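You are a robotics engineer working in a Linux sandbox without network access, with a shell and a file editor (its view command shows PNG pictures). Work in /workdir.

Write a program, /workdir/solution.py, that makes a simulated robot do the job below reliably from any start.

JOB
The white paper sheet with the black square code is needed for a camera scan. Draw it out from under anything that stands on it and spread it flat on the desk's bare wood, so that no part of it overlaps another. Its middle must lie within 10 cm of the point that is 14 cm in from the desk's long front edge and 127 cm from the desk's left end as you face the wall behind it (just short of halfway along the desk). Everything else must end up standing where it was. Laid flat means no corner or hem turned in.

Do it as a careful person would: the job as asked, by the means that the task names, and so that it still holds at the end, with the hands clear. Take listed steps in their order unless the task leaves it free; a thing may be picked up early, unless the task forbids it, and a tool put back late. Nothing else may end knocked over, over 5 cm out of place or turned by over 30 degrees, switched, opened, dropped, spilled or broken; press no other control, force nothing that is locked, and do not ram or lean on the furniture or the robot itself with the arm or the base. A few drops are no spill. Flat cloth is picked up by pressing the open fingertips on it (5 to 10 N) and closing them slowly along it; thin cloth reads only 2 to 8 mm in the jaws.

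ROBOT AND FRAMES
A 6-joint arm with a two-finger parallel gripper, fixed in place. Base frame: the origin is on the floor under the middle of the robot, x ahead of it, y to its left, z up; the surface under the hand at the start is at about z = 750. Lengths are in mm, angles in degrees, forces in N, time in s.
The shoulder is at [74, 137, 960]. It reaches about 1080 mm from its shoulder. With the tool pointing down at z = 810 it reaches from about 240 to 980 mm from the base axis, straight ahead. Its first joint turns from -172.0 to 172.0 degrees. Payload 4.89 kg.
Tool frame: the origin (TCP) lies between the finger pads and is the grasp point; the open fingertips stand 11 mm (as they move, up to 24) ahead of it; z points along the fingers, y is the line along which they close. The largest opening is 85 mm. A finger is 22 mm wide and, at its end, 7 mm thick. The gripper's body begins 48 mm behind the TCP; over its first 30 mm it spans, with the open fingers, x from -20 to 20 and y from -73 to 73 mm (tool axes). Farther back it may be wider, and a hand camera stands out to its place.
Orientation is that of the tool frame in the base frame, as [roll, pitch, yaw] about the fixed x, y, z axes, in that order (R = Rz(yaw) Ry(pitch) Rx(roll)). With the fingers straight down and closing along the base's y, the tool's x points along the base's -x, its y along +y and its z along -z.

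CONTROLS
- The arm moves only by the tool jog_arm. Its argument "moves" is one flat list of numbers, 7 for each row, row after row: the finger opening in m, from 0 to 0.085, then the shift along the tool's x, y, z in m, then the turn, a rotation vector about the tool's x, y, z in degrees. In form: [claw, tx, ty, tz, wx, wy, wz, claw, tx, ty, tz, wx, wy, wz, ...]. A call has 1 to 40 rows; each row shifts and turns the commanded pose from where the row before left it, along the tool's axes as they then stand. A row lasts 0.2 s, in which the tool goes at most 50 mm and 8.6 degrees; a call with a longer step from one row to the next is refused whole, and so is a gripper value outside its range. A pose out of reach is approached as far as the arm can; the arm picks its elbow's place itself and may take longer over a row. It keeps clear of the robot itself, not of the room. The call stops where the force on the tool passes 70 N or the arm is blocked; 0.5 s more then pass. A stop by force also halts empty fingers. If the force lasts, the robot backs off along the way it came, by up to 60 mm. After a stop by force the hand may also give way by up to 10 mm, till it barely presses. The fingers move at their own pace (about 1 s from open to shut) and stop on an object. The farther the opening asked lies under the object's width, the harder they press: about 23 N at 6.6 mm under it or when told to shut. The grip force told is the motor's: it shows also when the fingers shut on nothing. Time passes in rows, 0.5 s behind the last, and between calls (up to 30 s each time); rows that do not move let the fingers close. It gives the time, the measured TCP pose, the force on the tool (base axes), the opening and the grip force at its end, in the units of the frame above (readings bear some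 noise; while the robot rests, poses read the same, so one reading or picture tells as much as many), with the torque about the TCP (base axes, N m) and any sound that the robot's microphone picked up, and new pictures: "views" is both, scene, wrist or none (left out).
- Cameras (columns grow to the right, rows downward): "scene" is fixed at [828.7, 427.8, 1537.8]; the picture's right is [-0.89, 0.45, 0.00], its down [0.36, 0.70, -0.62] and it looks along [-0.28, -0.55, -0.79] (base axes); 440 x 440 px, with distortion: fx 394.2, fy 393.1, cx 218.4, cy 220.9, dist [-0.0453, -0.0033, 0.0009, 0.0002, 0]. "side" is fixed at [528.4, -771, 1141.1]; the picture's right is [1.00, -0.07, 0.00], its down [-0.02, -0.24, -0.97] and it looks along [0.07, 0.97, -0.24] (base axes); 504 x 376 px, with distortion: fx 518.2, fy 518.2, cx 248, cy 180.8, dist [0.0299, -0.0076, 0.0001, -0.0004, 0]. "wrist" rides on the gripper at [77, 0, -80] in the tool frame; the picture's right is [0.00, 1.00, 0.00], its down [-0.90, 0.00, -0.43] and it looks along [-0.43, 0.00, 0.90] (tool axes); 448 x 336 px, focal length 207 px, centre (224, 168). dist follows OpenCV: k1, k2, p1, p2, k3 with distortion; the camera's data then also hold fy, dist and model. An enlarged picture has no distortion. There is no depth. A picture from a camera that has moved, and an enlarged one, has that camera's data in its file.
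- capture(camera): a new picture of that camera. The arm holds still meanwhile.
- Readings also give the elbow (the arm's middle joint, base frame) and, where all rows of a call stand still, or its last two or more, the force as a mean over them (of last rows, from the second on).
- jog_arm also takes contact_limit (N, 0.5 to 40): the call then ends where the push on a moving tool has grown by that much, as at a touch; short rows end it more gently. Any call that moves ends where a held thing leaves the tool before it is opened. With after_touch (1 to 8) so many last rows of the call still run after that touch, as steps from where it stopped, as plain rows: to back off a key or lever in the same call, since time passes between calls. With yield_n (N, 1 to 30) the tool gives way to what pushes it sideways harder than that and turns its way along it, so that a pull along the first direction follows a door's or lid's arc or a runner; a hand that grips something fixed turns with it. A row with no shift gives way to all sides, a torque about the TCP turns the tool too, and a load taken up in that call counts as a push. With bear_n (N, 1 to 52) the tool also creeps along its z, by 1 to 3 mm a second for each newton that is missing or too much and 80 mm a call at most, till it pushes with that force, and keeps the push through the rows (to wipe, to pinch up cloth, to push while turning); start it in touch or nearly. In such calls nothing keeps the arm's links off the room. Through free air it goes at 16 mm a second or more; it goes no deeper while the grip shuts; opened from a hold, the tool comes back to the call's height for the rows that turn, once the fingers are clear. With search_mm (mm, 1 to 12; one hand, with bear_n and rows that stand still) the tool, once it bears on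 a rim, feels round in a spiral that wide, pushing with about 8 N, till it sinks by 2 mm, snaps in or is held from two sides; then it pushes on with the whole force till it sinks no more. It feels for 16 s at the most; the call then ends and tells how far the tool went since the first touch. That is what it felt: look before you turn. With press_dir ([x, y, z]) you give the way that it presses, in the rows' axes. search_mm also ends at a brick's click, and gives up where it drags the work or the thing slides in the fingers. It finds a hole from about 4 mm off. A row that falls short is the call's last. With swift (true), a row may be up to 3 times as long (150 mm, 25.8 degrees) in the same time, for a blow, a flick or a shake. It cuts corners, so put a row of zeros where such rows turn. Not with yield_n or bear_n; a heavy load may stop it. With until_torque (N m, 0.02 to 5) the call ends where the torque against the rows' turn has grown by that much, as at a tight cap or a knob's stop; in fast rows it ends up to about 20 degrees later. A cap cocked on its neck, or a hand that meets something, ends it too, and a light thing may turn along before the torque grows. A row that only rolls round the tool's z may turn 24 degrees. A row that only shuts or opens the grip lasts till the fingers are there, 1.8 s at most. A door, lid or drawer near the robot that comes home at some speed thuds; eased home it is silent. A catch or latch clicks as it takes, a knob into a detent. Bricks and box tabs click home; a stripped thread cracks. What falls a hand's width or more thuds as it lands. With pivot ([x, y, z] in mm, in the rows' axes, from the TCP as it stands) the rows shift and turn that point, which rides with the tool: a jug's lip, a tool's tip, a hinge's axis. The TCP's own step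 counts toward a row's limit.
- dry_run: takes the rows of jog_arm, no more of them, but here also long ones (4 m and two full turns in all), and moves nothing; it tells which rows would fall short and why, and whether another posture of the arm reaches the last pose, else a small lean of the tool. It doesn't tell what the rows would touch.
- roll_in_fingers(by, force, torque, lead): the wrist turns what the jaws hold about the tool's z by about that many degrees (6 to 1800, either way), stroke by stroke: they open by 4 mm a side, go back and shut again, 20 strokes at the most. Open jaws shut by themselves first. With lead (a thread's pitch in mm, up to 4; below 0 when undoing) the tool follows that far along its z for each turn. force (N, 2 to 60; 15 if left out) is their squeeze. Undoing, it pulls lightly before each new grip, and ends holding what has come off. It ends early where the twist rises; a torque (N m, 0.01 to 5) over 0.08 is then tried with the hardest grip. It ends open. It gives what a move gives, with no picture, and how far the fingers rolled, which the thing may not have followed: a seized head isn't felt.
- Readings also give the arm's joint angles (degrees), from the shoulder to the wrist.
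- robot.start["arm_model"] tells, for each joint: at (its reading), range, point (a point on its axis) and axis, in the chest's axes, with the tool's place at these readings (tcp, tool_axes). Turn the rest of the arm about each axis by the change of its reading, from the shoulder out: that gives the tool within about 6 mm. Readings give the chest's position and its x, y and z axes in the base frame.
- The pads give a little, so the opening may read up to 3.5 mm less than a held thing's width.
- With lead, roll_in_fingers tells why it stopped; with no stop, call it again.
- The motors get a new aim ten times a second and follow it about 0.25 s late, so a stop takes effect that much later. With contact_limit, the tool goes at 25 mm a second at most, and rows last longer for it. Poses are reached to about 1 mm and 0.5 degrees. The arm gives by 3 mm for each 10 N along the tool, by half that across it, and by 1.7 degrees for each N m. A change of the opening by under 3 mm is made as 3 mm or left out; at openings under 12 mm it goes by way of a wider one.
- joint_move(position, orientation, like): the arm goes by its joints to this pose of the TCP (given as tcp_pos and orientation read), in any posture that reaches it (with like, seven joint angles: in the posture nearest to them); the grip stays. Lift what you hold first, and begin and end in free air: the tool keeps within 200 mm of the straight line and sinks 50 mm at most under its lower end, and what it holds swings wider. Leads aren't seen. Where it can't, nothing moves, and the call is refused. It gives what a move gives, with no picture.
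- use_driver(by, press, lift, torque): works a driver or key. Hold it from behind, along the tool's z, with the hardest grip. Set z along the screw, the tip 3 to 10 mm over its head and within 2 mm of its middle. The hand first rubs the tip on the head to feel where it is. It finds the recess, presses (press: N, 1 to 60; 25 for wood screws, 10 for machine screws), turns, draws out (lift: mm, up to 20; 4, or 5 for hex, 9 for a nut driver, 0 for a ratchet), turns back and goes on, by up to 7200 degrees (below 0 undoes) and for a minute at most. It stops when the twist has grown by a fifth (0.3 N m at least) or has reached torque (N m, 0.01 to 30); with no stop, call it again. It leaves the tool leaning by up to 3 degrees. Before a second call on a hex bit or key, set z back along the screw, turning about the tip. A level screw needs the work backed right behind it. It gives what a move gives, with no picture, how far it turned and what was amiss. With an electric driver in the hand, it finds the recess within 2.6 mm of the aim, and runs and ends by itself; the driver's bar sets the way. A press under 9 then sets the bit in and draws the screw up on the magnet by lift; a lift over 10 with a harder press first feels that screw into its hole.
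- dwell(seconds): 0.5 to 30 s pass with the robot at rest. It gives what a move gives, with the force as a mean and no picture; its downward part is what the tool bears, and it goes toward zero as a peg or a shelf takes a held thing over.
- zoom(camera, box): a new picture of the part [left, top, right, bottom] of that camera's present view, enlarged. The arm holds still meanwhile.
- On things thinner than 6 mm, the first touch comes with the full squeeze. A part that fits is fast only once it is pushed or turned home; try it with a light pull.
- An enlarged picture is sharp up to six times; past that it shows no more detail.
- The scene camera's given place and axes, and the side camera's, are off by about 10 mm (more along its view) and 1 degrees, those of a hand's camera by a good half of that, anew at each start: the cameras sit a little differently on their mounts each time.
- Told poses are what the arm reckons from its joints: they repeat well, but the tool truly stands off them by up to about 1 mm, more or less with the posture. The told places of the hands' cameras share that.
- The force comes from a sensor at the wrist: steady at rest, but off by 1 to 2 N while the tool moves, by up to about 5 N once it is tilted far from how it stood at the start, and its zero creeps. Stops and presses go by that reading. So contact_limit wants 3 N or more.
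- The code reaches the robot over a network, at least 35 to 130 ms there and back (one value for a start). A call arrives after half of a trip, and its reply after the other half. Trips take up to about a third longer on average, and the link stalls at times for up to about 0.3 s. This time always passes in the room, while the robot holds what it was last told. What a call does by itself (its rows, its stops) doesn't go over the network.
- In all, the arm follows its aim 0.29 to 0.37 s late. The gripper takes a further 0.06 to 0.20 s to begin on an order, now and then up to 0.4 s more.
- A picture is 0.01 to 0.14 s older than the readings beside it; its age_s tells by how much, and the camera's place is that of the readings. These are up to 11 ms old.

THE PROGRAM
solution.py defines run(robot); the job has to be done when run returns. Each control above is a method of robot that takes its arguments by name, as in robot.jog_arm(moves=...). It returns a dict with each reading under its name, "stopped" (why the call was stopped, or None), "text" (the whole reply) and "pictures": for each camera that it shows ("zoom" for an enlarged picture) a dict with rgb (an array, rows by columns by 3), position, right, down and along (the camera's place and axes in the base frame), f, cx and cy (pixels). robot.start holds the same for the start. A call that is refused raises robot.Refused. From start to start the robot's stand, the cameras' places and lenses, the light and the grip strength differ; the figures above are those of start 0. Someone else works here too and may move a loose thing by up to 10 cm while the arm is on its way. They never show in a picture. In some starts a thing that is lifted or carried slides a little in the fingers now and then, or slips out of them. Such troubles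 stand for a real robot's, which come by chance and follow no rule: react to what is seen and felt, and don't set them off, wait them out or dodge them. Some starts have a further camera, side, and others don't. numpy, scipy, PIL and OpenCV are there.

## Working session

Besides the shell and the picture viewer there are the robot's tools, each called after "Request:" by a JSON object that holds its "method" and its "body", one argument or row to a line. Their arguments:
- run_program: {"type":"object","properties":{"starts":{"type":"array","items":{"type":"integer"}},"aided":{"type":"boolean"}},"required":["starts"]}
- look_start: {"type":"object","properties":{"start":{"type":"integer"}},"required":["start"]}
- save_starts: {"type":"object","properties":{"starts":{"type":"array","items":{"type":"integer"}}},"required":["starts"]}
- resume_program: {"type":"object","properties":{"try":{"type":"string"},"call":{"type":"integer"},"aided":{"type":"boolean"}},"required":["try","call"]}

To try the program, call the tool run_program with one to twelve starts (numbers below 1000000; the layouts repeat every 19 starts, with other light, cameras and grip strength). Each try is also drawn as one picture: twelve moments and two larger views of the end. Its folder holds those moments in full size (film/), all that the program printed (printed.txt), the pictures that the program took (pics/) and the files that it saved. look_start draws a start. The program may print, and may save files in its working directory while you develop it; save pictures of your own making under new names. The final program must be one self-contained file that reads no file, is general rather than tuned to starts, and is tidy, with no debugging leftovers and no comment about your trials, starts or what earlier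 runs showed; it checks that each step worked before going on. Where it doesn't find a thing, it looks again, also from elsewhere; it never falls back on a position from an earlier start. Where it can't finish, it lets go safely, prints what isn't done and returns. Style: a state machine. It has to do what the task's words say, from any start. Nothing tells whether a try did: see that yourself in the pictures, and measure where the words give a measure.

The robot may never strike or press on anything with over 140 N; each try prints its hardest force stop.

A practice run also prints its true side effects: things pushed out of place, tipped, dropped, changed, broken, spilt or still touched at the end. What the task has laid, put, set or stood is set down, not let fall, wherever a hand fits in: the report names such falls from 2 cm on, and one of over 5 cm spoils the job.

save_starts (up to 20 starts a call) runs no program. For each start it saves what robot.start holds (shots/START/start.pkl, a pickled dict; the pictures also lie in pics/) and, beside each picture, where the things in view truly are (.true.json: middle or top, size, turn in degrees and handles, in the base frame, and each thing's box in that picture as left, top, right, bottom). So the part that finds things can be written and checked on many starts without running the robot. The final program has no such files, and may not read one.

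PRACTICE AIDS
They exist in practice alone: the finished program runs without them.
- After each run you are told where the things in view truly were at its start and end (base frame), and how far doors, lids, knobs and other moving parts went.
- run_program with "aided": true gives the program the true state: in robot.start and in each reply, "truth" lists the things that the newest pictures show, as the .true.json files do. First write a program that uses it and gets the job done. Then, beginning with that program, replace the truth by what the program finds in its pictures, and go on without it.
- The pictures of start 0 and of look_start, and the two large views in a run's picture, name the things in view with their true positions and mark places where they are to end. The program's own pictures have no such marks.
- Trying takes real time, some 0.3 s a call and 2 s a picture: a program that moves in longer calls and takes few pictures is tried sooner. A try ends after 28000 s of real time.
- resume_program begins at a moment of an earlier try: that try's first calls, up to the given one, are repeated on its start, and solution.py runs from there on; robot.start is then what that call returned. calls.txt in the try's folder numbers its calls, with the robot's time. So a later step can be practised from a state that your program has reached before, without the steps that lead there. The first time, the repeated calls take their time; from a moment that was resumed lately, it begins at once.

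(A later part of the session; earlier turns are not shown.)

```bash
cd /workdir && ls && wc -l src/*.py && cat src/00_head.py src/10_geometry.py src/20_view.py
```

```text
body.py
cal19.pkl
cal19b.pkl
cs.py
dev.py
e1.py
ex.py
exp.py
last.sh
lg.sh
lib.py
mk.py
mk.sh
mont.py
old
pics
runs
rv.sh
shots
show.py
sm.sh
sm2.sh
solution.py
src
start0
t1.py
t10.py
t11.py
t12.py
t13.py
t14.py
t15.py
t16.py
t2.py
t20.py
t21.py
t22.py
t23.py
t24.py
t25.py
t26.py
t3.py
t4.py
t5.py
t6.py
t7.py
t8.py
t9.py
tail.py
te.sh
tile.py
tl.py
tow_e.py
tri.py
tw.sh
tw2.sh
   36 src/00_head.py
   50 src/10_geometry.py
  124 src/20_view.py
   31 src/25_desk.py
   76 src/30_sheet.py
  106 src/40_panels.py
   73 src/45_wires.py
  158 src/60_hand.py
  564 src/70_job.py
 1218 total
"""Draws the code sheet out from under the things on it and lays it flat on the desk's bare wood.

The phone is lifted aside. The sheet is then towed to the edge of the mat by the pressing fingertips, with
the receiver and the wires riding on it. These are slid back to where they were, the sheet is slid to
its place and the phone is stood back. Lengths are in mm, angles in degrees, forces in N; a flat pose
is (x, y, yaw), and offsets are (ahead, left, up) for someone who faces the desk.
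"""
from collections import Counter
from enum import Enum

import cv2
import numpy as np
from scipy.interpolate import CubicHermiteSpline
from scipy.optimize import least_squares
from scipy.spatial.transform import Rotation

# The job
GOAL_FROM_FRONT = 140.0
GOAL_FROM_LEFT = 1270.0
EDGE_MARGIN = 20.0                    # the sheet is laid this much further from the desk's edge

# The things
TABLE_HEIGHT = 750.0
SHEET_HALF = np.array([105.0, 148.5])
CODE_HALF = 45.0
WIRE_THICKNESS = 1.5
RECEIVER_DEPTH = 58.0                 # from its middle to the foot of its stand
RECEIVER_FEET = np.r_[np.linspace((-12, -70), (-12, 70), 15), np.linspace((58, -25), (58, 25), 6)]

# The gripper; its points are given in the tool frame
OPEN, FORK, PHONE_GRIP, RAKE, COMB, NARROW, SHUT = 85.0, 70.0, 60.0, 36.0, 20.0, 14.0, 0.0
TIP = np.array([0.0, 0.0, 24.0])      # middle of the fingertips when they are nearly shut
HEEL = np.array([11.0, 0.0, 24.0])    # their edge that touches the ground when the hand leans
TOE = np.array([-11.0, 0.0, 17.5])    # their opposite edge when they are spread to a fork


# ------------------------------------------------------------------ geometry

def turn(axis, degrees):
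    return Rotation.from_euler(axis, degrees, degrees=True).as_matrix()


def attitude(yaw=0.0, lean=0.0, roll=0.0):
    """Tool axes: fingers down, leaned forward by lean, then turned about the vertical by yaw."""
    return turn('z', yaw) @ turn('y', -lean) @ np.diag([-1.0, 1.0, -1.0]) @ turn('z', roll)


def wrap(degrees, period=360.0):
    return (degrees + period / 2) % period - period / 2


def place(pose, points):
    """Points in the frame of a flat pose (x, y, yaw), as seen in the base frame."""
    return np.asarray(points, float) @ turn('z', pose[2])[:2, :2].T + pose[:2]


def unplace(pose, points):
    """Points of the base frame, as seen in the frame of a flat pose."""
    return (np.asarray(points, float) - pose[:2]) @ turn('z', pose[2])[:2, :2]


def carried(before, after, pose):
    """Where a pose ends up when it rides on something that goes from before to after."""
    return np.r_[place(after, unplace(before, pose[:2])), pose[2] + after[2] - before[2]]


def apart(a, b):
    """Distance and angle between two flat poses."""
    return np.linalg.norm(a[:2] - b[:2]), abs(wrap(a[2] - b[2]))


def at_height(points, z):
    points = np.asarray(points, float)
    return np.concatenate([points, np.full(points.shape[:-1] + (1,), z)], -1)


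def fit_line(along, across, tolerance):
    """Slope, offset and support of the line across = slope * along + offset that most points keep to."""
    first, second = np.triu_indices(len(along), max(1, len(along) // 5))
    slopes = (across[second] - across[first]) / (along[second] - along[first])
    offsets = across[first] - slopes * along[first]
    near = abs(slopes[:, None] * along + offsets[:, None] - across) < tolerance
    best = near[near.sum(1).argmax()]
    return (*np.polyfit(along[best], across[best], 1), best.sum())


# ------------------------------------------------------------------ pictures

class View:
    """A picture of the hand camera; mount is the shift and turn from its told to its true pose."""

    def __init__(self, picture, mount):
        self.rgb = picture['rgb'].astype(np.float32)
        self.told_eye = np.array(picture['position'], float)
        self.told_axes = np.c_[picture['right'], picture['down'], picture['along']]
        self.focal = np.array([picture['f'], picture.get('fy', picture['f'])])
        self.centre = np.array([picture['cx'], picture['cy']]) - 0.5
        self.remount(mount)

    def remount(self, mount):
        self.eye = self.told_eye + self.told_axes @ mount[:3]
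        self.axes = self.told_axes @ Rotation.from_rotvec(mount[3:6], degrees=True).as_matrix()

    def pixels(self, points):
        local = (np.asarray(points, float) - self.eye) @ self.axes
        return self.centre + self.focal * local[..., :2] / np.maximum(local[..., 2:], 1.0)

    def on_plane(self, pixels, z):
        rays = at_height((pixels - self.centre) / self.focal, 1.0) @ self.axes.T
        return (self.eye + rays * (z - self.eye[2]) / rays[..., 2:])[..., :2]

    def shows(self, points):
        uv = self.pixels(points)
        return ((uv > 1) & (uv < np.array(self.rgb.shape[1::-1]) - 2)).all(-1)

    def sample(self, points, image=None):
        """The picture (or an image made from it) at these points in space."""
        return read(self.rgb if image is None else image, self.pixels(points))


def read(image, uv):
    """Interpolated values of an image at pixel positions of any shape."""
    count = uv.size // 2
    rows = np.resize(uv.astype(np.float32), (count // 1024 + 1, 1024, 2))
    values = cv2.remap(image, rows, None, cv2.INTER_LINEAR, borderMode=cv2.BORDER_REPLICATE)
    return values.reshape(-1, *image.shape[2:])[:count].reshape(uv.shape[:-1] + image.shape[2:])


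def grid(middle, half_x, half_y, step):
    """Flat points around middle; x grows down the rows and y along the columns."""
    xs = np.arange(-half_x, half_x + step / 2, step) + middle[0]
    ys = np.arange(-half_y, half_y + step / 2, step) + middle[1]
    return np.stack(np.meshgrid(xs, ys, indexing='ij'), -1)


def blur(image, sigma):
    return cv2.GaussianBlur(image, (0, 0), sigma)


def redness(rgb):
    return np.log((rgb[..., 0] + 5) / (rgb[..., 1] + 5))


def whiteness(rgb):
    return np.log(rgb.min(-1) + 20)


def peak(profiles):
    """Sub-sample place and height of the highest value along the last axis."""
    index = profiles[..., 1:-1].argmax(-1)[..., None] + 1
    left, top, right = (np.take_along_axis(profiles, index + k, -1)[..., 0] for k in (-1, 0, 1))
    nudge = 0.5 * (right - left) / np.maximum(2 * top - left - right, 1e-9)
    return index[..., 0] + np.clip(nudge, -1, 1), top


# ------------------------------------------------------------------ camera calibration

def match_ground(views, middle, z, reach):
    """Pixel pairs that show the same spot of the mat or the sheet in two of the views."""
    half = 10
    spots = at_height(grid(middle, 150, 220, 1.0), z)
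    tops, usable = [], []
    for view in views:
        rgb = view.sample(spots)
        wood = (redness(blur(rgb, 2)) > 0.25) & (rgb[..., 1] > 1.2 * rgb[..., 2])
        tops.append(blur(np.log(rgb.mean(-1) + 30), 1.0))
        usable.append(cv2.erode((view.shows(spots) & ~wood).astype(np.uint8), np.ones((2 * half + 1,) * 2)))
    matches = []
    for a, b in zip(*np.triu_indices(len(views), 1)):
        mask = usable[a] & usable[b]
        edge = half + reach
        mask[:edge], mask[-edge:], mask[:, :edge], mask[:, -edge:] = 0, 0, 0, 0
        corners = cv2.goodFeaturesToTrack(tops[a], 250, 0.003, 9, mask=mask, blockSize=7)
        here, there = [], []
        for c, r in [] if corners is None else corners[:, 0].astype(int):
            scores = cv2.matchTemplate(tops[b][r - edge:r + edge + 1, c - edge:c + edge + 1],
                                       tops[a][r - half:r + half + 1, c - half:c + half + 1],
                                       cv2.TM_CCOEFF_NORMED)
            row, column = np.unravel_index(scores.argmax(), scores.shape)
            if scores[row, column] > 0.85 and 0 < min(row, column) and max(row, column) < 2 * reach:
                here.append(spots[r, c])
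                there.append(spots[r, c] + [peak(scores[:, column])[0] - reach, peak(scores[row])[0] - reach, 0])
        if here:
            matches.append((views[a], views[a].pixels(here), views[b], views[b].pixels(there)))
    return matches


def find_mount(views, middle, z):
    """The camera's mounting error and the mat's height that make the views agree, or None."""
    def misfit(values):
        for view in views:
            view.remount(values)
        return np.concatenate([a.on_plane(here, values[6]) - b.on_plane(there, values[6])
                               for a, here, b, there in matches])

    values = np.r_[np.zeros(6), z]
    for view in views:
        view.remount(values)
    for reach, scale in ((24, 4.0), (8, 1.0), (4, 0.5)):
        matches = match_ground(views, middle, values[6], reach)
        if len(matches) < len(views):
            return None
        values = least_squares(lambda v: np.r_[misfit(v).ravel(), v[:3] / 10, v[3:6]],
                               values, loss='cauchy', f_scale=scale).x
        errors = np.linalg.norm(misfit(values), axis=1)
    if (errors < 1.5).sum() < 80 or np.median(errors) > 1.5:
        return None
    return values[:6], values[6]
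```

```bash
cd /workdir && cat src/70_job.py
```

```text
# ------------------------------------------------------------------ the state machine

class State(Enum):
    """The steps in their order; each is run by the method of Job that has its name."""

    FIND_SHEET = 'finding the sheet'
    CALIBRATE = 'calibrating the hand camera'
    MEASURE_DESK = 'measuring the desk'
    NOTE_PLACES = 'finding the things that stand on the sheet'
    PARK_PHONE = 'setting the phone aside'
    DRAW_SHEET = 'drawing the sheet out'
    FIND_WIRES = 'finding the wires on the sheet'
    RETURN_WIRES = 'putting the wires back'
    FREE_SHEET = 'working the sheet from under the receiver'
    RETURN_RECEIVER = 'putting the receiver back'
    OPEN_STAND = "opening the receiver's stand as it was"
    LAY_SHEET = 'laying the sheet flat in its place'
    RETURN_PHONE = 'putting the phone back'
    END = 'ending'


# A step is left out when one that it needs was given up.
NEEDS = {State.CALIBRATE: [State.FIND_SHEET], State.MEASURE_DESK: [State.CALIBRATE],
         State.NOTE_PLACES: [State.MEASURE_DESK], State.PARK_PHONE: [State.NOTE_PLACES],
         State.DRAW_SHEET: [State.PARK_PHONE], State.FIND_WIRES: [State.DRAW_SHEET],
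         State.RETURN_WIRES: [State.FIND_WIRES], State.FREE_SHEET: [State.DRAW_SHEET],
         State.RETURN_RECEIVER: [State.NOTE_PLACES], State.OPEN_STAND: [State.RETURN_RECEIVER],
         State.LAY_SHEET: [State.FREE_SHEET, State.RETURN_RECEIVER], State.RETURN_PHONE: [State.NOTE_PLACES]}
MOST_VISITS, MOST_SETBACKS = 20, 6

# Camera places relative to the sheet, and the camera's roll, for the calibration
CALIBRATION_EYES = (((-300, -40, 330), 0), ((-230, -240, 300), -35), ((-330, 0, 250), 45), ((-190, -70, 400), 0))

# The phone. It topples forward if it lands on its stand, so it is carried and set down a little more upright.
PHONE_HOLD = np.array([-4.0, 0.0, -19.0])   # from its middle to where it is gripped
PHONE_LEAN = 78.0
PHONE_LIFT = 9.0
CARRY_TILT, LANDING_TILT = PHONE.tilt + 2, PHONE.tilt + 4
PHONE_BERTH = (3.0, 8.0)                    # kept (ahead, left) from the plug that hangs before its right edge
PHONE_FAR, PHONE_CLOSE = (-190, 70), (-108, 23)   # halts (ahead, up) on the way to it
PHONE_LANE = -125.0                         # it passes this far to the left of the receiver's middle

# The tow starts just in front of the receiver. Its path is given as (share of the way to the mat's edge, mm to
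# the left, yaw): straight till the sheet is out from under the big drone's leg, as a twist would crease it
# there, and then turned so that its far corner swings clear of the small drone's foot.
TOW_SPOT = (-40.0, 10.0)
TOW_PATH = ((0.2, 2, 0), (0.42, 6, 0), (0.57, 8, 7), (0.8, 8, 7), (1.0, 7, 7))
TOW_LEAN, TOW_FORCE = 38.0, 22.0
DRAWN_DEPTH = 30.0                          # the receiver's middle stays this far on the mat
LOAD_SPOT, LOAD_RADIUS = (12.0, -7.0), 53.0  # middle and spread of the receiver's friction on the ground

# The wires roll under the fingertips, so they are walked off the sheet in short paces. On the mat the hand
# leans more the nearer it comes to their place, to reach in under what overhangs there.
SWEEP_PACE, SWEEP_YAW = 16.0, -3.0
SWEEP_LEANS = ((-100, -50, -8), (25, 35, 41))
WIRE_EYES = ((-220, -10, 320), (-190, -5, 280), (-250, -15, 260))

# The receiver is pushed on its screen, clear of its buttons, as (ahead, up, lean). On paper its stand sticks
# and folds, so a low push keeps the load off it; on the mat a high push slides it open. So does pressing on
# the top edge and easing that back.
LOW_PUSH, HIGH_PUSH = (-12.0, 20.0, 42.0), (-4.0, 47.0, 50.0)
PULL = 90.0
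STAND_LEAN, STAND_FORCE = 58.0, 12.0


class Job:
    """Each state looks first. It passes on if its aim is met; otherwise it acts and has itself checked."""

    def __init__(self, robot):
        self.hand = Hand(robot)
        self.failures = (Setback, robot.Refused)
        self.state = State.FIND_SHEET
        self.visits, self.setbacks, self.undone = Counter(), Counter(), {}
        self.home, self.seen = {}, {}       # poses of the things at first, and as last seen or expected
        self.wires = []
        self.z = self.wood_z = TABLE_HEIGHT  # heights of the mat and of the wood
        self.yaw = 0.0                      # the desk's
        self.wood = self.mat_edge = self.goal = self.park = None
        self.tows = self.bumps = 0
        self.check_again = False

    def run(self):
        while self.state is not State.END:
            self.step()
        for state, reason in self.undone.items():
            print(f'Not done: {state.value} ({reason}).')
        if not self.undone:
            print('Done: the sheet lies flat in its place and the other things are back where they were.')

    def step(self):
        state = self.state
        self.visits[state] += 1
        missing = [need.value for need in NEEDS.get(state, []) if need in self.undone]
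        if missing:
            self.undone.setdefault(state, f'it needs {missing[0]}')
        elif self.visits[state] > MOST_VISITS:
            self.undone.setdefault(state, 'it did not come right')
        if state in self.undone:
            self.state = list(State)[list(State).index(state) + 1]
            return
        try:
            self.state = getattr(self, state.name.lower())()
        except self.failures as setback:
            print(f'Setback in {state.value}: {setback}.')
            self.setbacks[state] += 1
            if self.setbacks[state] >= MOST_SETBACKS:
                self.undone[state] = str(setback)

    # ---- places and looks

    def near(self, spot, offset=(0, 0, 0)):
        """The point at an offset from a spot of the surface."""
        return np.r_[spot[:2], self.z] + turn('z', self.yaw) @ np.r_[offset, 0][:3]

    def depth(self, spots):
        """How far beyond the mat's front edge spots lie."""
        return unplace(self.mat_edge, spots[..., :2])[..., 0]

    def ground(self, spot):
        return self.wood_z if self.mat_edge is not None and self.depth(spot) < -15 else self.z

    def flip(self, flipped):
        if flipped != self.hand.flipped:
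            elsewhere = np.array([-8, -20, 8]) * (sum(self.setbacks.values()) % 4)
            self.hand.flip(self.near(self.home[SHEET], elsewhere + [-437, -143, 0]))

    def locate(self, thing, reach=110):
        """Looks for a thing around its expected pose, more widely from each further viewpoint."""
        self.flip(False)
        expected = self.seen[thing]
        for count, eye in enumerate(thing.eyes):
            view = self.hand.look(self.near(expected, eye), self.near(expected), thing.zoom / (1 + 0.3 * count))
            pose = thing.find(view, expected, reach + 40 * count, self.ground(expected))
            if pose is not None:
                self.seen[thing] = pose
                return pose
        raise Setback(f'the {thing.name} is not in sight')

    # ---- the survey

    def find_sheet(self):
        self.hand.claw = OPEN
        for left in (-50, -250, 150):
            self.hand.go(self.near((470, left), (0, 0, 350)), attitude(lean=12))
            pose = SHEET.find(self.hand.view(), np.array([800.0, left + 50]), 250, self.z)
            if pose is not None:
                self.home[SHEET] = self.seen[SHEET] = pose
                return State.CALIBRATE
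        raise Setback('the sheet is not in sight')

    def calibrate(self):
        middle = self.near(self.home[SHEET])
        target = self.near(middle, (-30, 0))
        elsewhere = self.setbacks[State.CALIBRATE] * np.array([-12, -20, 5])
        self.flip(True)
        views = [self.hand.view(target, 2)]
        self.flip(False)
        views += [self.hand.look(middle + eye + elsewhere, target, 2, roll) for eye, roll in CALIBRATION_EYES]
        result = find_mount(views, middle, self.z)
        if result is None:
            raise Setback('the views do not agree')
        self.hand.mount, self.z = result
        return State.MEASURE_DESK

    def measure_desk(self):
        sheet, elsewhere = self.home[SHEET], 30 * self.setbacks[State.MEASURE_DESK]
        self.hand.go(self.near(sheet, (-450, -110 - elsewhere, 350 + elsewhere)), attitude(lean=12))
        view = self.hand.view()
        ahead = self.near(sheet, (-250, -50))
        self.wood = np.median(tint(view.sample(at_height(grid(ahead, 40, 120, 4), self.z))), axis=(0, 1))
        front = find_wood_end(view, self.wood, np.r_[ahead[:2], 180], 450, 300, self.z)
        self.mat_edge = find_wood_end(view, self.wood, np.r_[ahead[:2], 0], 250, 300, self.z)
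        if front is None or self.mat_edge is None:
            raise Setback("the desk's front edge or the mat's is not in sight")
        desk = front - [0, 0, 180]
        self.yaw = desk[2]
        end_view = self.hand.look(self.near(desk, (25, 90 + elsewhere, 550)),
                                  self.near(desk, (GOAL_FROM_FRONT, GOAL_FROM_LEFT)), 2 / (1 + elsewhere / 150))
        start = np.r_[place(desk, (GOAL_FROM_FRONT, GOAL_FROM_LEFT / 2)), self.yaw + 90]
        end = find_wood_end(end_view, self.wood, start, GOAL_FROM_LEFT, 110, self.z)
        if end is None:
            raise Setback("the desk's left end is not in sight")
        left = unplace(desk, end[:2])[1] - GOAL_FROM_LEFT
        self.goal = np.r_[place(desk, (GOAL_FROM_FRONT + EDGE_MARGIN, left)), self.yaw]

        def bare(spot, half_x, half_y):
            return is_wood(view, at_height(grid(spot, half_x, half_y, 4), self.z), self.wood).mean() > 0.85
        parks = [self.near(self.goal, (ahead, left)) for ahead in (85, 30) for left in (-245, -300)]
        self.park = next((park for park in parks if bare(self.near(park, (25, 0)), 50, 55)), None)
        if self.park is None or not bare(self.goal, *SHEET_HALF):
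            raise Setback('there is no bare wood for the sheet and the phone')
        return State.NOTE_PLACES

    def note_places(self):
        self.home[SHEET] = self.locate(SHEET)
        for panel in (PHONE, RECEIVER):
            self.seen.setdefault(panel, self.home[SHEET])
            self.home[panel] = self.locate(panel, 150)
        return State.PARK_PHONE

    # ---- the phone

    def park_phone(self):
        if np.linalg.norm(self.locate_phone()[:2] - self.park[:2]) < 25:
            return State.DRAW_SHEET
        self.carry_phone(outward=True)
        return State.PARK_PHONE

    def return_phone(self):
        distance, angle = apart(self.locate_phone(), self.home[PHONE])
        if distance > min(15 + 6 * self.bumps, 35) or angle > 12:
            self.check_again = True
            self.carry_phone(outward=False)
            return State.RETURN_PHONE
        again, self.check_again = self.check_again, False
        return State.RETURN_RECEIVER if again else State.END

    def phone_stance(self, pose, ahead=0.0, up=0.0):
        """The hand's pose for holding the phone by its sides, moved ahead and up."""
        middle = np.r_[pose[:2], self.z + PHONE.middle_height]
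        return middle + turn('z', pose[2]) @ (PHONE_HOLD + [ahead, 0, up]), attitude(pose[2], PHONE_LEAN, 180)

    def face_phone(self, halt):
        """Looks at the phone from a halt on the way to gripping it; gives its pose or None."""
        expected = self.seen[PHONE]
        self.flip(True)
        self.hand.go(*self.phone_stance(expected, *halt), step=30)
        view = self.hand.view(self.near(expected, (0, 0, PHONE.middle_height)), 1.4)
        pose = PHONE.find(view, expected, 110, self.ground(expected))
        if pose is not None:
            self.seen[PHONE] = pose
        return pose

    def locate_phone(self):
        pose = self.face_phone(PHONE_FAR) if self.hand.flipped else None
        return self.locate(PHONE) if pose is None else pose

    def phone_route(self, pose, outward):
        """Halts on the rest of the way between the phone's home and its parking place, through the lane."""
        home = self.home[PHONE]
        ahead, left = PHONE_BERTH
        room = unplace(np.r_[home[:2], self.yaw], self.near(self.seen[RECEIVER], (0, PHONE_LANE))[:2])[1]
        lane = np.clip(room, left, 2 * left + 4 * self.bumps)
        offsets = ((ahead, left), (ahead, lane), (-65 - self.depth(home), lane))
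        corners = np.array([self.near(home, offset) for offset in offsets] + [self.park])[:, :2]
        corners = corners if outward else corners[::-1]
        legs = np.diff(corners, axis=0)
        shares = np.clip(((pose[:2] - corners[:-1]) * legs).sum(1) / ((legs ** 2).sum(1) + 1e-6), 0, 1)
        joins = corners[:-1] + shares[:, None] * legs
        leg = np.linalg.norm(joins - pose[:2], axis=1).argmin()
        halts = [np.r_[place(pose, (ahead if outward else 0, 0)), pose[2]]]
        for corner in at_height(np.r_[joins[leg:leg + 1], corners[leg + 1:]], home[2]):
            halts += list(np.linspace(halts[-1], corner, int(apart(halts[-1], corner)[0] / 85) + 2)[1:])
        return halts

    def carry_phone(self, outward):
        """Takes the phone along its route just clear of the ground and sets it down; early if it slips."""
        hand = self.hand
        self.face_phone(PHONE_FAR)
        try:
            for _ in range(3):
                expected, pose = self.seen[PHONE], self.face_phone(PHONE_CLOSE)
                if pose is not None and (np.array(apart(pose, expected)) < [9, 4]).all():
                    break
            else:
                raise Setback('the phone is not where it was seen')
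            self.hold_and_carry(pose, outward)
        finally:
            hand.go(*self.phone_stance(self.seen[PHONE], *PHONE_FAR), step=30)

    def hold_and_carry(self, pose, outward):
        hand, hold = self.hand, None
        middle = self.z + PHONE.middle_height
        try:
            hand.creep(*self.phone_stance(pose))
            hand.grip(PHONE_GRIP)
            hold = Hold(hand, PHONE, np.r_[pose[:2], middle, pose[2], PHONE.tilt])
            for halt in self.phone_route(pose, outward):
                before = hand.tcp
                if not hold.bring(halt, middle + PHONE_LIFT, CARRY_TILT):
                    self.bumps += 1
                    back = (before - hand.tcp) * [1, 1, 0]
                    hand.shift(back * 10 / max(np.linalg.norm(back), 10))
                    hold.watch()
                    print('The phone has touched something; taking a new hold.')
                    break
                if not hold.watch() or hold.has_slid():
                    print('The phone has slipped; taking a new hold.')
                    break
        finally:
            if hold is not None:
                self.set_down(hold)
            hand.grip(OPEN)
            hand.shift(-80 * hand.axes[:, 2])

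    def set_down(self, hold):
        """Lowers the held phone, clear of the mat's edge, until its lower edge is seen to be on the ground."""
        for limit in (3.0, 5.0, 8.0):
            pose = self.seen[PHONE] = hold.stance()[[0, 1, 3]]
            if not hold.gripped():
                return
            foot = self.depth(place(pose, (-14, 0)))
            if abs(foot) < 14:
                pose[:2] = self.near(pose, (np.copysign(14, foot) - foot, 0))[:2]
            standing = self.ground(place(pose, (-14, 0))) + PHONE.middle_height
            hold.bring(pose, standing + 7, LANDING_TILT)
            self.hand.lower(16, 2.0, limit)
            hold.watch()
            *_, z, _, tilt = hold.stance()
            if z < standing + 4 and abs(tilt - LANDING_TILT) < 3:
                return

    # ---- the sheet

    def draw_sheet(self):
        sheet, home = self.locate(SHEET), self.home[RECEIVER]
        receiver = self.seen[RECEIVER] = carried(self.home[SHEET], sheet, home)
        start = np.r_[self.near(home, TOW_SPOT)[:2], self.yaw]
        spot = carried(self.home[SHEET], sheet, start)
        path = [np.r_[self.near(start, (share * (9 - self.depth(start)), left))[:2], self.yaw + yaw]
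                for share, left, yaw in TOW_PATH]
        path = [halt for halt in path if self.depth(halt) < self.depth(spot) - 12]
        if path and self.depth(receiver) > DRAWN_DEPTH + 30:
            self.tow(spot, path)
        elif self.depth(receiver) > DRAWN_DEPTH + 8:
            drawn = np.r_[self.near(home, (DRAWN_DEPTH - self.depth(home), 8))[:2], home[2] - 2]
            self.steer(sheet, place(receiver, LOAD_SPOT), carried(receiver, drawn, sheet))
        else:
            return State.FIND_WIRES
        return State.DRAW_SHEET

    def tow(self, spot, path):
        """Pulls the loaded sheet over the mat with the leaning fingers, pressing harder each time."""
        hand, axes = self.hand, attitude(spot[2], TOW_LEAN)
        force = TOW_FORCE + 4 * min(self.tows, 3)
        self.tows += 1
        hand.claw = RAKE
        for offset, step in (((-210, -100, 125), 40), ((-90, -5, 35), 30), ((0, 0, 17), 20)):
            hand.go(self.near(spot, offset) - axes @ HEEL, axes, step)
        try:
            hand.land(HEEL, self.z, force)
            for halt in path:
                hand.rub(HEEL, halt, attitude(halt[2], TOW_LEAN), force)
        finally:
            self.seen[SHEET] = self.seen[SHEET] + np.r_[hand.point(HEEL)[:2] - spot[:2], 0]
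            hand.shift([0, 0, 30])
            hand.go(self.near(hand.tcp, (-90, -100, 150)), axes)

    def steer(self, sheet, load, target):
        """Slides the loaded sheet to a pose, pulling on the line along which the load's friction acts."""
        way = place(target, unplace(sheet, load)) - load
        spots = self.press_spots(sheet)
        arms = spots - load
        moments = arms[:, 0] * way[1] - arms[:, 1] * way[0] - LOAD_RADIUS ** 2 * np.radians(target[2] - sheet[2])
        costs = abs(moments) / np.linalg.norm(way) + 0.1 * np.linalg.norm(arms, axis=1)
        self.slide(sheet, spots[costs.argmin()], [target], 12.0)

    def press_spots(self, sheet):
        """Spots of the sheet that rest on the wood, with room for the upright hand beside the receiver."""
        spots = place(sheet, grid((0, 0), *(SHEET_HALF - 20), 4).reshape(-1, 2))
        left = unplace(np.r_[self.home[RECEIVER][:2], self.yaw], spots)[:, 1]
        spots = spots[(self.depth(spots) < -25) & (left < -60)]
        if not len(spots):
            raise Setback('no part of the sheet rests on the wood')
        return spots

    def slide(self, sheet, spot, poses, force):
        """Presses the upright fingers on a spot of the sheet and takes the sheet through the poses."""
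        hand = self.hand
        press = np.r_[spot, self.yaw - (poses[-1][2] - sheet[2]) / 2]
        hand.claw = SHUT
        hand.go(self.near(spot, (-30, -10, 160)), attitude(press[2]))
        hand.go(self.near(spot, (0, 0, 40)), attitude(press[2]), step=20)
        try:
            hand.land(TIP, self.z, force)
            self.wood_z = hand.point(TIP)[2]
            for pose in poses:
                halt = carried(sheet, pose, press)
                hand.rub(TIP, halt, attitude(halt[2]), force, step=4.0)
                self.seen[SHEET] = pose
        finally:
            hand.shift([0, 0, 30])
            hand.go(self.near(hand.tcp, (-20, -10, 220)), hand.axes)

    def is_loaded(self):
        return self.on_sheet(place(self.seen[RECEIVER], RECEIVER_FEET), 4)

    def free_sheet(self):
        """Pushes the receiver home along the sheet and draws the sheet out again, till the two have parted."""
        receiver, sheet, home = self.locate(RECEIVER), self.locate(SHEET, 150), self.home[RECEIVER]
        if not self.is_loaded():
            return State.RETURN_RECEIVER
        if self.depth(receiver) < self.depth(home) - 20:
            self.push(receiver, np.r_[self.near(home, (3, 10))[:2], home[2]], LOW_PUSH)
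        else:
            spots = self.press_spots(sheet)
            spot = spots[np.linalg.norm((spots - receiver[:2]) * [0.3, 1], axis=1).argmin()]
            drawn = np.r_[self.near(sheet, (-PULL, 4))[:2], sheet[2]]
            self.slide(sheet, spot, [drawn], 10.0)
            self.seen[RECEIVER] = (receiver + carried(sheet, drawn, receiver)) / 2
        return State.FREE_SHEET

    def lay_sheet(self):
        sheet = self.locate(SHEET, 150)
        if self.is_loaded():
            return State.FREE_SHEET
        goal = np.r_[self.goal[:2], sheet[2] + wrap(self.yaw - sheet[2], 180)]
        distance, angle = apart(sheet, goal)
        if distance > 20 or angle > 6:
            spots = self.press_spots(sheet)
            spot = spots[np.linalg.norm(spots - sheet[:2], axis=1).argmin()]
            self.slide(sheet, spot, [sheet + (goal - sheet) * [0.5, 0.5, 0], goal], 10.0)
            return State.LAY_SHEET
        elsewhere = 15 * self.setbacks[State.LAY_SHEET]
        view = self.hand.look(self.near(sheet, (-170 + elsewhere, -elsewhere, 400)), self.near(sheet), 1.6)
        if not SHEET.lies_open(view, sheet, self.wood, self.wood_z):
            raise Setback('the sheet does not lie open on bare wood')
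        return State.RETURN_PHONE

    # ---- the wires

    def find_wires(self):
        sheet, found = self.seen[SHEET], {}
        target = self.near(place(sheet, (70, 50)))
        for eye in ((-120, 0, 320), (-140, -20, 290), (-100, 0, 300)):
            view = self.hand.look(self.near(self.home[SHEET], eye), target, 2.2)
            found = max(found, find_wires_on_sheet(view, sheet, self.seen[RECEIVER], self.z), key=len)
            if len(found) > 1:
                break
        if not found:
            raise Setback('no wire is in sight')
        self.wires = list(found)
        for wire, pose in found.items():
            self.seen[wire], self.home[wire] = pose, carried(sheet, self.home[SHEET], pose)
        return State.RETURN_WIRES

    def return_wires(self):
        end = min((self.home[wire] for wire in self.wires), key=self.depth)
        way = np.linspace(carried(self.home[SHEET], self.seen[SHEET], end), end, 41)
        middle, poses = way[20], {}
        for eye in WIRE_EYES:
            view = self.hand.look(self.near(end, eye), self.near(middle), 2.6)
            found = {wire: wire.find(view, middle, apart(middle, end)[0] + 20, self.z)
                     for wire in self.wires if wire not in poses}
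            poses.update({wire: pose for wire, pose in found.items() if pose is not None})
            if len(poses) == len(self.wires):
                break
        astray = [pose for wire, pose in poses.items() if apart(pose, self.home[wire])[0] > 25]
        missing = len(poses) < len(self.wires)
        if missing and self.setbacks[State.RETURN_WIRES] < 2:
            # A wire would show on the white sheet, so it lies on the mat beyond.
            astray.append(next((spot for spot in way if not self.on_sheet(spot, 24)), way[-8]))
        if astray:
            self.sweep(min(astray, key=self.depth), end)
            self.seen[RECEIVER] = carried(self.home[SHEET], self.locate(SHEET), self.home[RECEIVER])
        if missing:
            raise Setback('a wire is not in sight')
        return State.RETURN_WIRES if astray else State.FREE_SHEET

    def sweep(self, start, end):
        """Takes the wires from start on to end: under the fingertips off the sheet, then ahead of them."""
        hand, upright = self.hand, attitude(self.yaw + SWEEP_YAW)
        lane = np.r_[self.near(end, (0, -3))[:2], self.yaw]
        ahead, aside = unplace(lane, start[:2])
        if not (-160 < ahead < 0 and abs(aside) < 25 and unplace(lane, self.seen[RECEIVER][:2])[1] > 85):
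            raise Setback('there is no room for the hand at the wires')

        def heel(ahead, up=0.0):
            return self.near(lane, (ahead, np.interp(ahead, (-140, -80), (np.clip(aside, -4, 4), 0)), up))

        def leaning(ahead):
            return attitude(self.yaw + SWEEP_YAW, np.interp(ahead, *SWEEP_LEANS))
        hand.claw = COMB
        hand.go(heel(-120, 210), upright)
        try:
            hand.creep(heel(-120, 45), upright)
            ahead -= 7
            while self.on_sheet(heel(ahead), 12) and ahead < -100:
                hand.creep(heel(ahead, 8) - upright @ HEEL, upright)
                hand.land(HEEL, self.z, 3.0, step=2.0)
                hand.rub(HEEL, heel(ahead + 1.5 * SWEEP_PACE), upright, 3.0, step=2.5)
                hand.shift([0, 0, 8])
                ahead += SWEEP_PACE
            hand.creep(heel(ahead, 8) - leaning(ahead) @ HEEL, leaning(ahead))
            hand.land(HEEL, self.z, 4.0, step=2.0)
            for halt in np.linspace(ahead, -8, 5)[1:]:
                hand.rub(HEEL, heel(halt), leaning(halt), 4.0)
        finally:
            hand.shift([0, 0, 8])
            hand.go(heel(-90, 47), attitude(self.yaw, 5), step=15)
            hand.go(heel(-112, 210), attitude(self.yaw), step=20)

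    def on_sheet(self, spot, margin):
        return (abs(unplace(self.seen[SHEET], spot[..., :2])) < SHEET_HALF + margin).all(-1).any()

    # ---- the receiver

    def return_receiver(self):
        pose, home = self.locate(RECEIVER), self.home[RECEIVER]
        distance, angle = apart(pose, home)
        short = self.depth(home) - self.depth(pose)
        if short > 8 or angle > 8:
            target = np.r_[self.near(home, (max(3 - short, 0), 5))[:2], home[2]]
            self.push(pose, target, LOW_PUSH if self.is_loaded() else HIGH_PUSH)
            return State.RETURN_RECEIVER
        if distance > 40:
            raise Setback('the receiver stands beside its place')
        return State.OPEN_STAND

    def push(self, pose, target, manner):
        """Pushes the receiver to a pose along a smooth curve, since it goes the way that its back faces."""
        hand = self.hand
        length, aside = unplace(target, pose[:2]) * [-1, 1]
        rest = aside - np.clip(aside, -length / 4, length / 4)
        course = CubicHermiteSpline([-length, 0], [aside, rest], [np.tan(np.radians(pose[2] - target[2])), 0])

        def stance(pose, ahead=0.0, left=0.0, up=0.0):
            axes = attitude(pose[2], manner[2])
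            toe = np.r_[place(pose, (manner[0] + ahead, left)), self.z + manner[1] + up]
            return toe - axes @ TOE, axes
        hand.claw = FORK
        hand.go(*stance(pose, -120, -70, 110))
        hand.go(*stance(pose, -55, 0, 25), step=30)
        try:
            hand.creep(*stance(pose, -20))
            for ahead in np.linspace(-length, 0, int(length / 22) + 2):
                heading = np.degrees(np.arctan(course(ahead, 1)))
                halt = np.r_[place(target, (ahead, course(ahead))), target[2] + heading]
                hand.creep(*stance(halt), step=3.0, limit=10.0)
                self.seen[RECEIVER] = halt
        finally:
            hand.shift(turn('z', self.yaw) @ [-60, 0, 15])
            hand.go(self.near(hand.tcp, (-90, -80, 150)), hand.axes)

    def open_stand(self):
        hand, pose = self.hand, self.seen[RECEIVER]
        eye = RECEIVER.eyes[self.setbacks[State.OPEN_STAND] % len(RECEIVER.eyes)]
        view = hand.look(self.near(pose, eye), self.near(pose, (0, 0, RECEIVER.middle_height)), 3.0)
        stance = RECEIVER.find_stance(view, pose, 30, self.z)
        if stance is None:
            raise Setback('the receiver is not in sight')
        if stance[4] < RECEIVER.tilt + 3:
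            return State.LAY_SHEET
        top = stance[:3] + RECEIVER.axes(stance) @ [-1, -3, RECEIVER.size[2] / 2]
        way = RECEIVER.size[2] * np.radians(stance[4] - RECEIVER.tilt) + 3
        axes = attitude(stance[3], STAND_LEAN)

        def heel(*offset):
            return top + turn('z', stance[3]) @ offset
        hand.claw = NARROW
        hand.go(heel(-130, -70, 110) - axes @ HEEL, axes)
        hand.go(heel(-45, 0, 25) - axes @ HEEL, axes, step=25)
        try:
            hand.creep(heel(0, 0, 12) - axes @ HEEL, axes)
            hand.land(HEEL, top[2], STAND_FORCE, step=2.0)
            hand.rub(HEEL, heel(way, 0, 0), axes, STAND_FORCE, step=1.0)
        finally:
            hand.shift([0, 0, 14])
            hand.go(heel(-130, -70, 110) - axes @ HEEL, axes)
        return State.OPEN_STAND


def run(robot):
    Job(robot).run()
```

```bash
cd /workdir && cat src/60_hand.py src/40_panels.py
```

```text
# ------------------------------------------------------------------ the hand

class Setback(Exception):
    """A step did not work."""


class Hand:
    """The arm with its gripper and camera, moved by poses in the base frame."""

    def __init__(self, robot):
        self.robot = robot
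        self.note(robot.start)
        self.claw = min(self.opening, OPEN)
        self.flipped = False
        self.mount = np.zeros(6)
        self.lens = View(robot.start['pictures']['wrist'], self.mount)
        self.camera_place = (self.lens.eye - self.tcp) @ self.axes
        self.camera_axes = self.axes.T @ self.lens.axes

    def note(self, reply):
        self.tcp = np.array(reply['tcp_pos'], float)
        self.axes = Rotation.from_euler('xyz', reply['orientation'], degrees=True).as_matrix()
        self.opening = reply['opening']
        self.stopped = reply['stopped']

    def point(self, local):
        return self.tcp + self.axes @ local

    def jog(self, rows, **options):
        """Runs rows of (shift, turn) in the tool's axes; tells whether they ran without a stop."""
        for first in range(0, len(rows), 40):
            moves = [np.r_[self.claw / 1000, row[:3] / 1000, row[3:]] for row in rows[first:first + 40]]
            self.note(self.robot.jog_arm(moves=np.concatenate(moves).tolist(), **options))
            if self.stopped:
                return False
        return True

    def move(self, tcp, axes, step, spin, **options):
        """Goes straight to a pose, by step mm and spin degrees a row at most."""
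        shift = tcp - self.tcp
        twist = Rotation.from_matrix(self.axes.T @ axes).as_rotvec(degrees=True)
        count = int(max(np.linalg.norm(shift) / step, np.linalg.norm(twist) / spin)) + 1
        turned = Rotation.from_rotvec(np.outer(np.arange(count) / count, twist), degrees=True).as_matrix()
        return self.jog([np.r_[shift @ self.axes @ each, twist] / count for each in turned], **options)

    def go(self, tcp, axes, step=40.0):
        """A move through free air."""
        if not self.move(tcp, axes, step, 8.0) or np.linalg.norm(tcp - self.tcp) > 8:
            raise Setback(f'the arm did not get to {tcp.round()}')

    def creep(self, tcp, axes, step=5.0, limit=6.0):
        """A slow move close to things, which ends at a touch."""
        if not self.move(tcp, axes, step, 2.0, contact_limit=limit):
            raise Setback(f'the hand was stopped near {self.tcp.round()}')

    def shift(self, offset):
        """A short move away from a touch."""
        self.move(self.tcp + offset, self.axes, 15.0, 8.0)

    def lower(self, depth, step, limit):
        """Goes down by depth at most; tells whether something was touched."""
        return not self.move(self.tcp - [0, 0, depth], self.axes, step, 2.0, contact_limit=limit)

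    def land(self, local, z, force, step=4.0):
        """Comes down on the surface at height z with a point of the fingers and bears on it."""
        if not self.lower(self.point(local)[2] - z + 10, step, 3.5) or self.point(local)[2] > z + 5:
            raise Setback('the fingertips did not land where they should')
        self.jog([np.zeros(6)] * 3, bear_n=force, press_dir=(-self.axes[2]).tolist())

    def rub(self, local, spot, axes, force, step=3.0):
        """Takes a point of the fingers along the surface to a spot, bearing down all the way."""
        tcp = np.r_[spot[:2], self.point(local)[2]] - axes @ local
        if not self.move(tcp, axes, step, 1.5, bear_n=force, press_dir=(-self.axes[2]).tolist()):
            raise Setback('the fingertips got stuck')

    def grip(self, claw):
        self.claw = claw
        self.jog([np.zeros(6)])

    def flip(self, spot):
        """Changes between the two postures of the wrist, in the free air over a spot at the desk's edge.

        Flipped, the camera is over the fingers, so that they can come in almost level.
        """
        postures = {False: (spot + [0, 0, 300], attitude(), [-20, 0, 0, 100, 106, 90, -20]),
                    True: (spot + [140, 0, 250], attitude(0, 60, 180), [-20, 0, 0, 130, 10, -90, 0])}
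        self.go(*postures[self.flipped][:2])
        tcp, axes, joints = postures[not self.flipped]
        angles = Rotation.from_matrix(axes).as_euler('xyz', degrees=True)
        self.note(self.robot.joint_move(position=tcp.tolist(), orientation=angles.tolist(), like=joints))
        if self.stopped:
            raise Setback('the wrist did not turn over')
        self.flipped = not self.flipped

    def view(self, target=None, zoom=1.0):
        """A picture from where the hand is, enlarged around the target."""
        if target is None:
            return View(self.robot.capture(camera='wrist')['pictures']['wrist'], self.mount)
        local = (target - self.point(self.camera_place)) @ self.axes @ self.camera_axes
        size = np.array(self.lens.rgb.shape[1::-1])
        middle = self.lens.centre + self.lens.focal * local[:2] / local[2]
        corner = np.clip(middle - size / zoom / 2, 0, size - size / zoom)
        box = np.r_[corner, corner + size / zoom].astype(int).tolist()
        return View(self.robot.zoom(camera='wrist', box=box)['pictures']['zoom'], self.mount)

    def look(self, eye, target, zoom, roll=0.0):
        """A picture of the target, taken with the fingers open and the camera at eye."""
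        along = (target - eye) / np.linalg.norm(target - eye)
        right = np.cross([0, 0, 1.0], along) / np.linalg.norm(along[:2])
        axes = np.c_[right, np.cross(along, right), along] @ turn('z', roll) @ self.camera_axes.T
        tcp = eye - axes @ self.camera_place
        self.claw = OPEN
        self.go(tcp, axes)
        if self.opening < OPEN - 5:
            self.grip(OPEN)
        return self.view(target, zoom)


class Hold:
    """A panel that the flipped hand holds by its sides; the camera watches how it sits in the fingers."""

    def __init__(self, hand, panel, stance):
        self.hand, self.panel = hand, panel
        self.note(stance)
        if not self.watch():
            raise Setback(f'the {panel.name} is not in the fingers')
        self.first_seat, self.first_slant = self.seat, self.slant

    def lean(self):
        return np.degrees(np.arccos(-self.hand.axes[2, 2]))

    def note(self, stance):
        self.seat = (stance[:3] - self.hand.tcp) @ self.hand.axes
        self.slant = stance[4] - self.lean()

    def stance(self):
        ahead = self.hand.axes[:, 2]
        yaw = np.degrees(np.arctan2(ahead[1], ahead[0]))
        return np.r_[self.hand.point(self.seat), yaw, self.lean() + self.slant]

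    def gripped(self):
        return abs(self.hand.opening - self.panel.size[1]) < 4

    def watch(self):
        """Looks at it anew; tells whether it is still in the fingers."""
        stance = self.panel.follow(self.hand.view(), self.stance())
        if stance is not None:
            self.note(stance)
        return stance is not None and self.gripped()

    def has_slid(self):
        return np.linalg.norm(self.seat - self.first_seat) > 9 or abs(self.slant - self.first_slant) > 4.5

    def bring(self, pose, z, tilt):
        """Takes its middle to a pose at height z; tells whether it got there without a touch."""
        axes = attitude(pose[2], min(tilt - self.slant, 87), 180)
        return self.hand.move(np.r_[pose[:2], z] - axes @ self.seat, axes, 5.0, 2.0, contact_limit=5.0)

# ------------------------------------------------------------------ the phone and the receiver

class Panel:
    """A device that leans back on its stand; its pose is that of its middle, yaw 0 facing the robot.

    size is (thickness, width, height). lit lists the rectangles of its face that shine, as (left, up,
    half width, half height, brightness), each drawn over the ones before; the first is the whole screen.
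    A stance is (x, y, z, yaw, tilt) of its middle; play is how freely z and tilt may differ from standing.
    """

    zoom = 1.8

    def __init__(self, name, size, tilt, lit, play, eyes):
        self.name, self.size, self.tilt, self.lit, self.play, self.eyes = name, size, tilt, lit, play, eyes
        self.middle_height = abs(turn('y', 90 - tilt)[2]) @ size / 2

    @staticmethod
    def axes(stance):
        return turn('z', stance[3]) @ turn('y', 90 - stance[4])

    def points(self, stance, spots):
        """Where spots (left, up) of its face are in space."""
        local = np.insert(np.asarray(spots, float), 0, -self.size[0] / 2, axis=-1)
        return stance[:3] + local @ self.axes(stance).T

    def brightness(self, spots):
        values = np.zeros(len(spots))
        for left, up, half_width, half_height, value in self.lit:
            values[(abs(spots - [left, up]) < [half_width, half_height]).all(1)] = value
        return values

    def borders(self, step):
        """Spots on the borders of the lit rectangles and the directions in which it gets darker."""
        parts = [outline(*lit[2:4], step) for lit in self.lit]
        spots = np.concatenate([part[0] + lit[:2] for part, lit in zip(parts, self.lit)])
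        return spots, np.concatenate([part[1] for part in parts])

    def find(self, view, near, reach, z):
        """Its pose, standing on about height z within reach of the spot near, or None."""
        stance = self.find_stance(view, near, reach, z)
        return None if stance is None else stance[[0, 1, 3]]

    def find_stance(self, view, near, reach, z):
        middles = at_height(grid(near, reach, reach, 3.0).reshape(-1, 2), z + self.middle_height)
        return self.search(view, middles, [(yaw, self.tilt) for yaw in range(-48, 49, 8)])

    def follow(self, view, stance):
        """Its stance after it may have slid or tilted a little from this one, or None."""
        slides = np.insert(grid((0, 0), 15, 21, 1.5).reshape(-1, 2), 1, 0, axis=1) @ turn('z', stance[3]).T
        return self.search(view, stance[:3] + slides, [stance[3:] + [0, tilt] for tilt in range(-15, 19, 3)])

    def search(self, view, middles, turns):
        """The stance that fits the picture, starting from the best of these middles and (yaw, tilt), or None."""
        red, _, blue = np.moveaxis(blur(view.rgb, 0.8), -1, 0)
        glow = blue + 2 * np.maximum(blue - red, 0)
        border, normals = self.borders(12.0)
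        inside = grid(self.lit[0][:2], *np.array(self.lit[0][2:4]) - 10, 16).reshape(-1, 2)
        spots = np.concatenate([border + 2.2 * normals, border - 4 * normals, inside])
        pattern = self.brightness(spots) - self.brightness(spots).mean()
        best_score, best = -np.inf, None
        for angles in turns:
            values = view.sample(middles[:, None] + self.points(np.r_[0, 0, 0, angles], spots), glow)
            scores = values @ pattern / np.sqrt(values.var(1) + 400)
            if scores.max() > best_score:
                best_score, best = scores.max(), np.r_[middles[scores.argmax()], angles]
        stance = self.fit_edges(view, glow, best)
        if stance is None or (abs(stance - best)[[2, 4]] > [12, 20]).any():
            return None
        colours = view.sample(self.points(stance, spots))
        screen = np.median(colours[self.brightness(spots) > 0], axis=0)
        alike = np.corrcoef(colours[:, 2], pattern)[0, 1] > 0.65 and screen[2] > min(1.05 * screen[0], 245)
        return stance if alike else None

    def fit_edges(self, view, glow, start):
        """The stance near start that puts the screen's borders on the picture's edges, or None."""
        fit = np.r_[start, 0.0]
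        border, normals = self.borders(3.0)
        for span in (7.0, 5.0, 4.0, 2.5, 2.5):
            steps = np.linspace(-span, span, 25)
            probes = border[:, None] + normals[:, None] * steps[:, None]
            inner, outer = (view.sample(self.points(fit, probes + side * normals[:, None]), glow)
                            for side in (-1.2, 1.2))
            index, fall = peak(inner - outer)
            edge = self.points(fit, border + normals * np.interp(index, np.arange(25), steps)[:, None])
            seen = (fall > 12) & view.shows(edge)
            if seen.mean() < 0.5:
                return None

            def misfit(trial):
                axes = self.axes(trial)
                eye, rays = (view.eye - self.points(trial, (0, 0))) @ axes, (edge - view.eye) @ axes
                hits = (eye - rays * eye[0] / rays[:, :1])[:, 1:]
                return ((hits - border) * normals).sum(1) - trial[5] * abs(normals[:, 0])

            def costs(trial):
                return np.r_[np.arctan(misfit(trial)[seen] * 3 / span), (trial[:5] - start)[[2, 4]] / self.play]
            fit = least_squares(costs, fit).x
        return fit[:5] if (seen & (abs(misfit(fit)) < 2.0)).mean() > 0.6 else None


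PHONE = Panel('phone', (8, 72, 152), 77, lit=[(0, 0.5, 32.2, 66.3, 0.55), (0, 59.1, 32.2, 7.7, 1.0)],
              play=(2, 3), eyes=((-310, 0, 330), (-350, 40, 270), (-310, -120, 330)))
RECEIVER = Panel('receiver', (15, 141, 79), 73, lit=[(0.5, -3.5, 48, 28, 1.0)], play=(0.1, 3),
                 eyes=((-320, -150, 330), (-350, -100, 270), (-250, -180, 400)))
```

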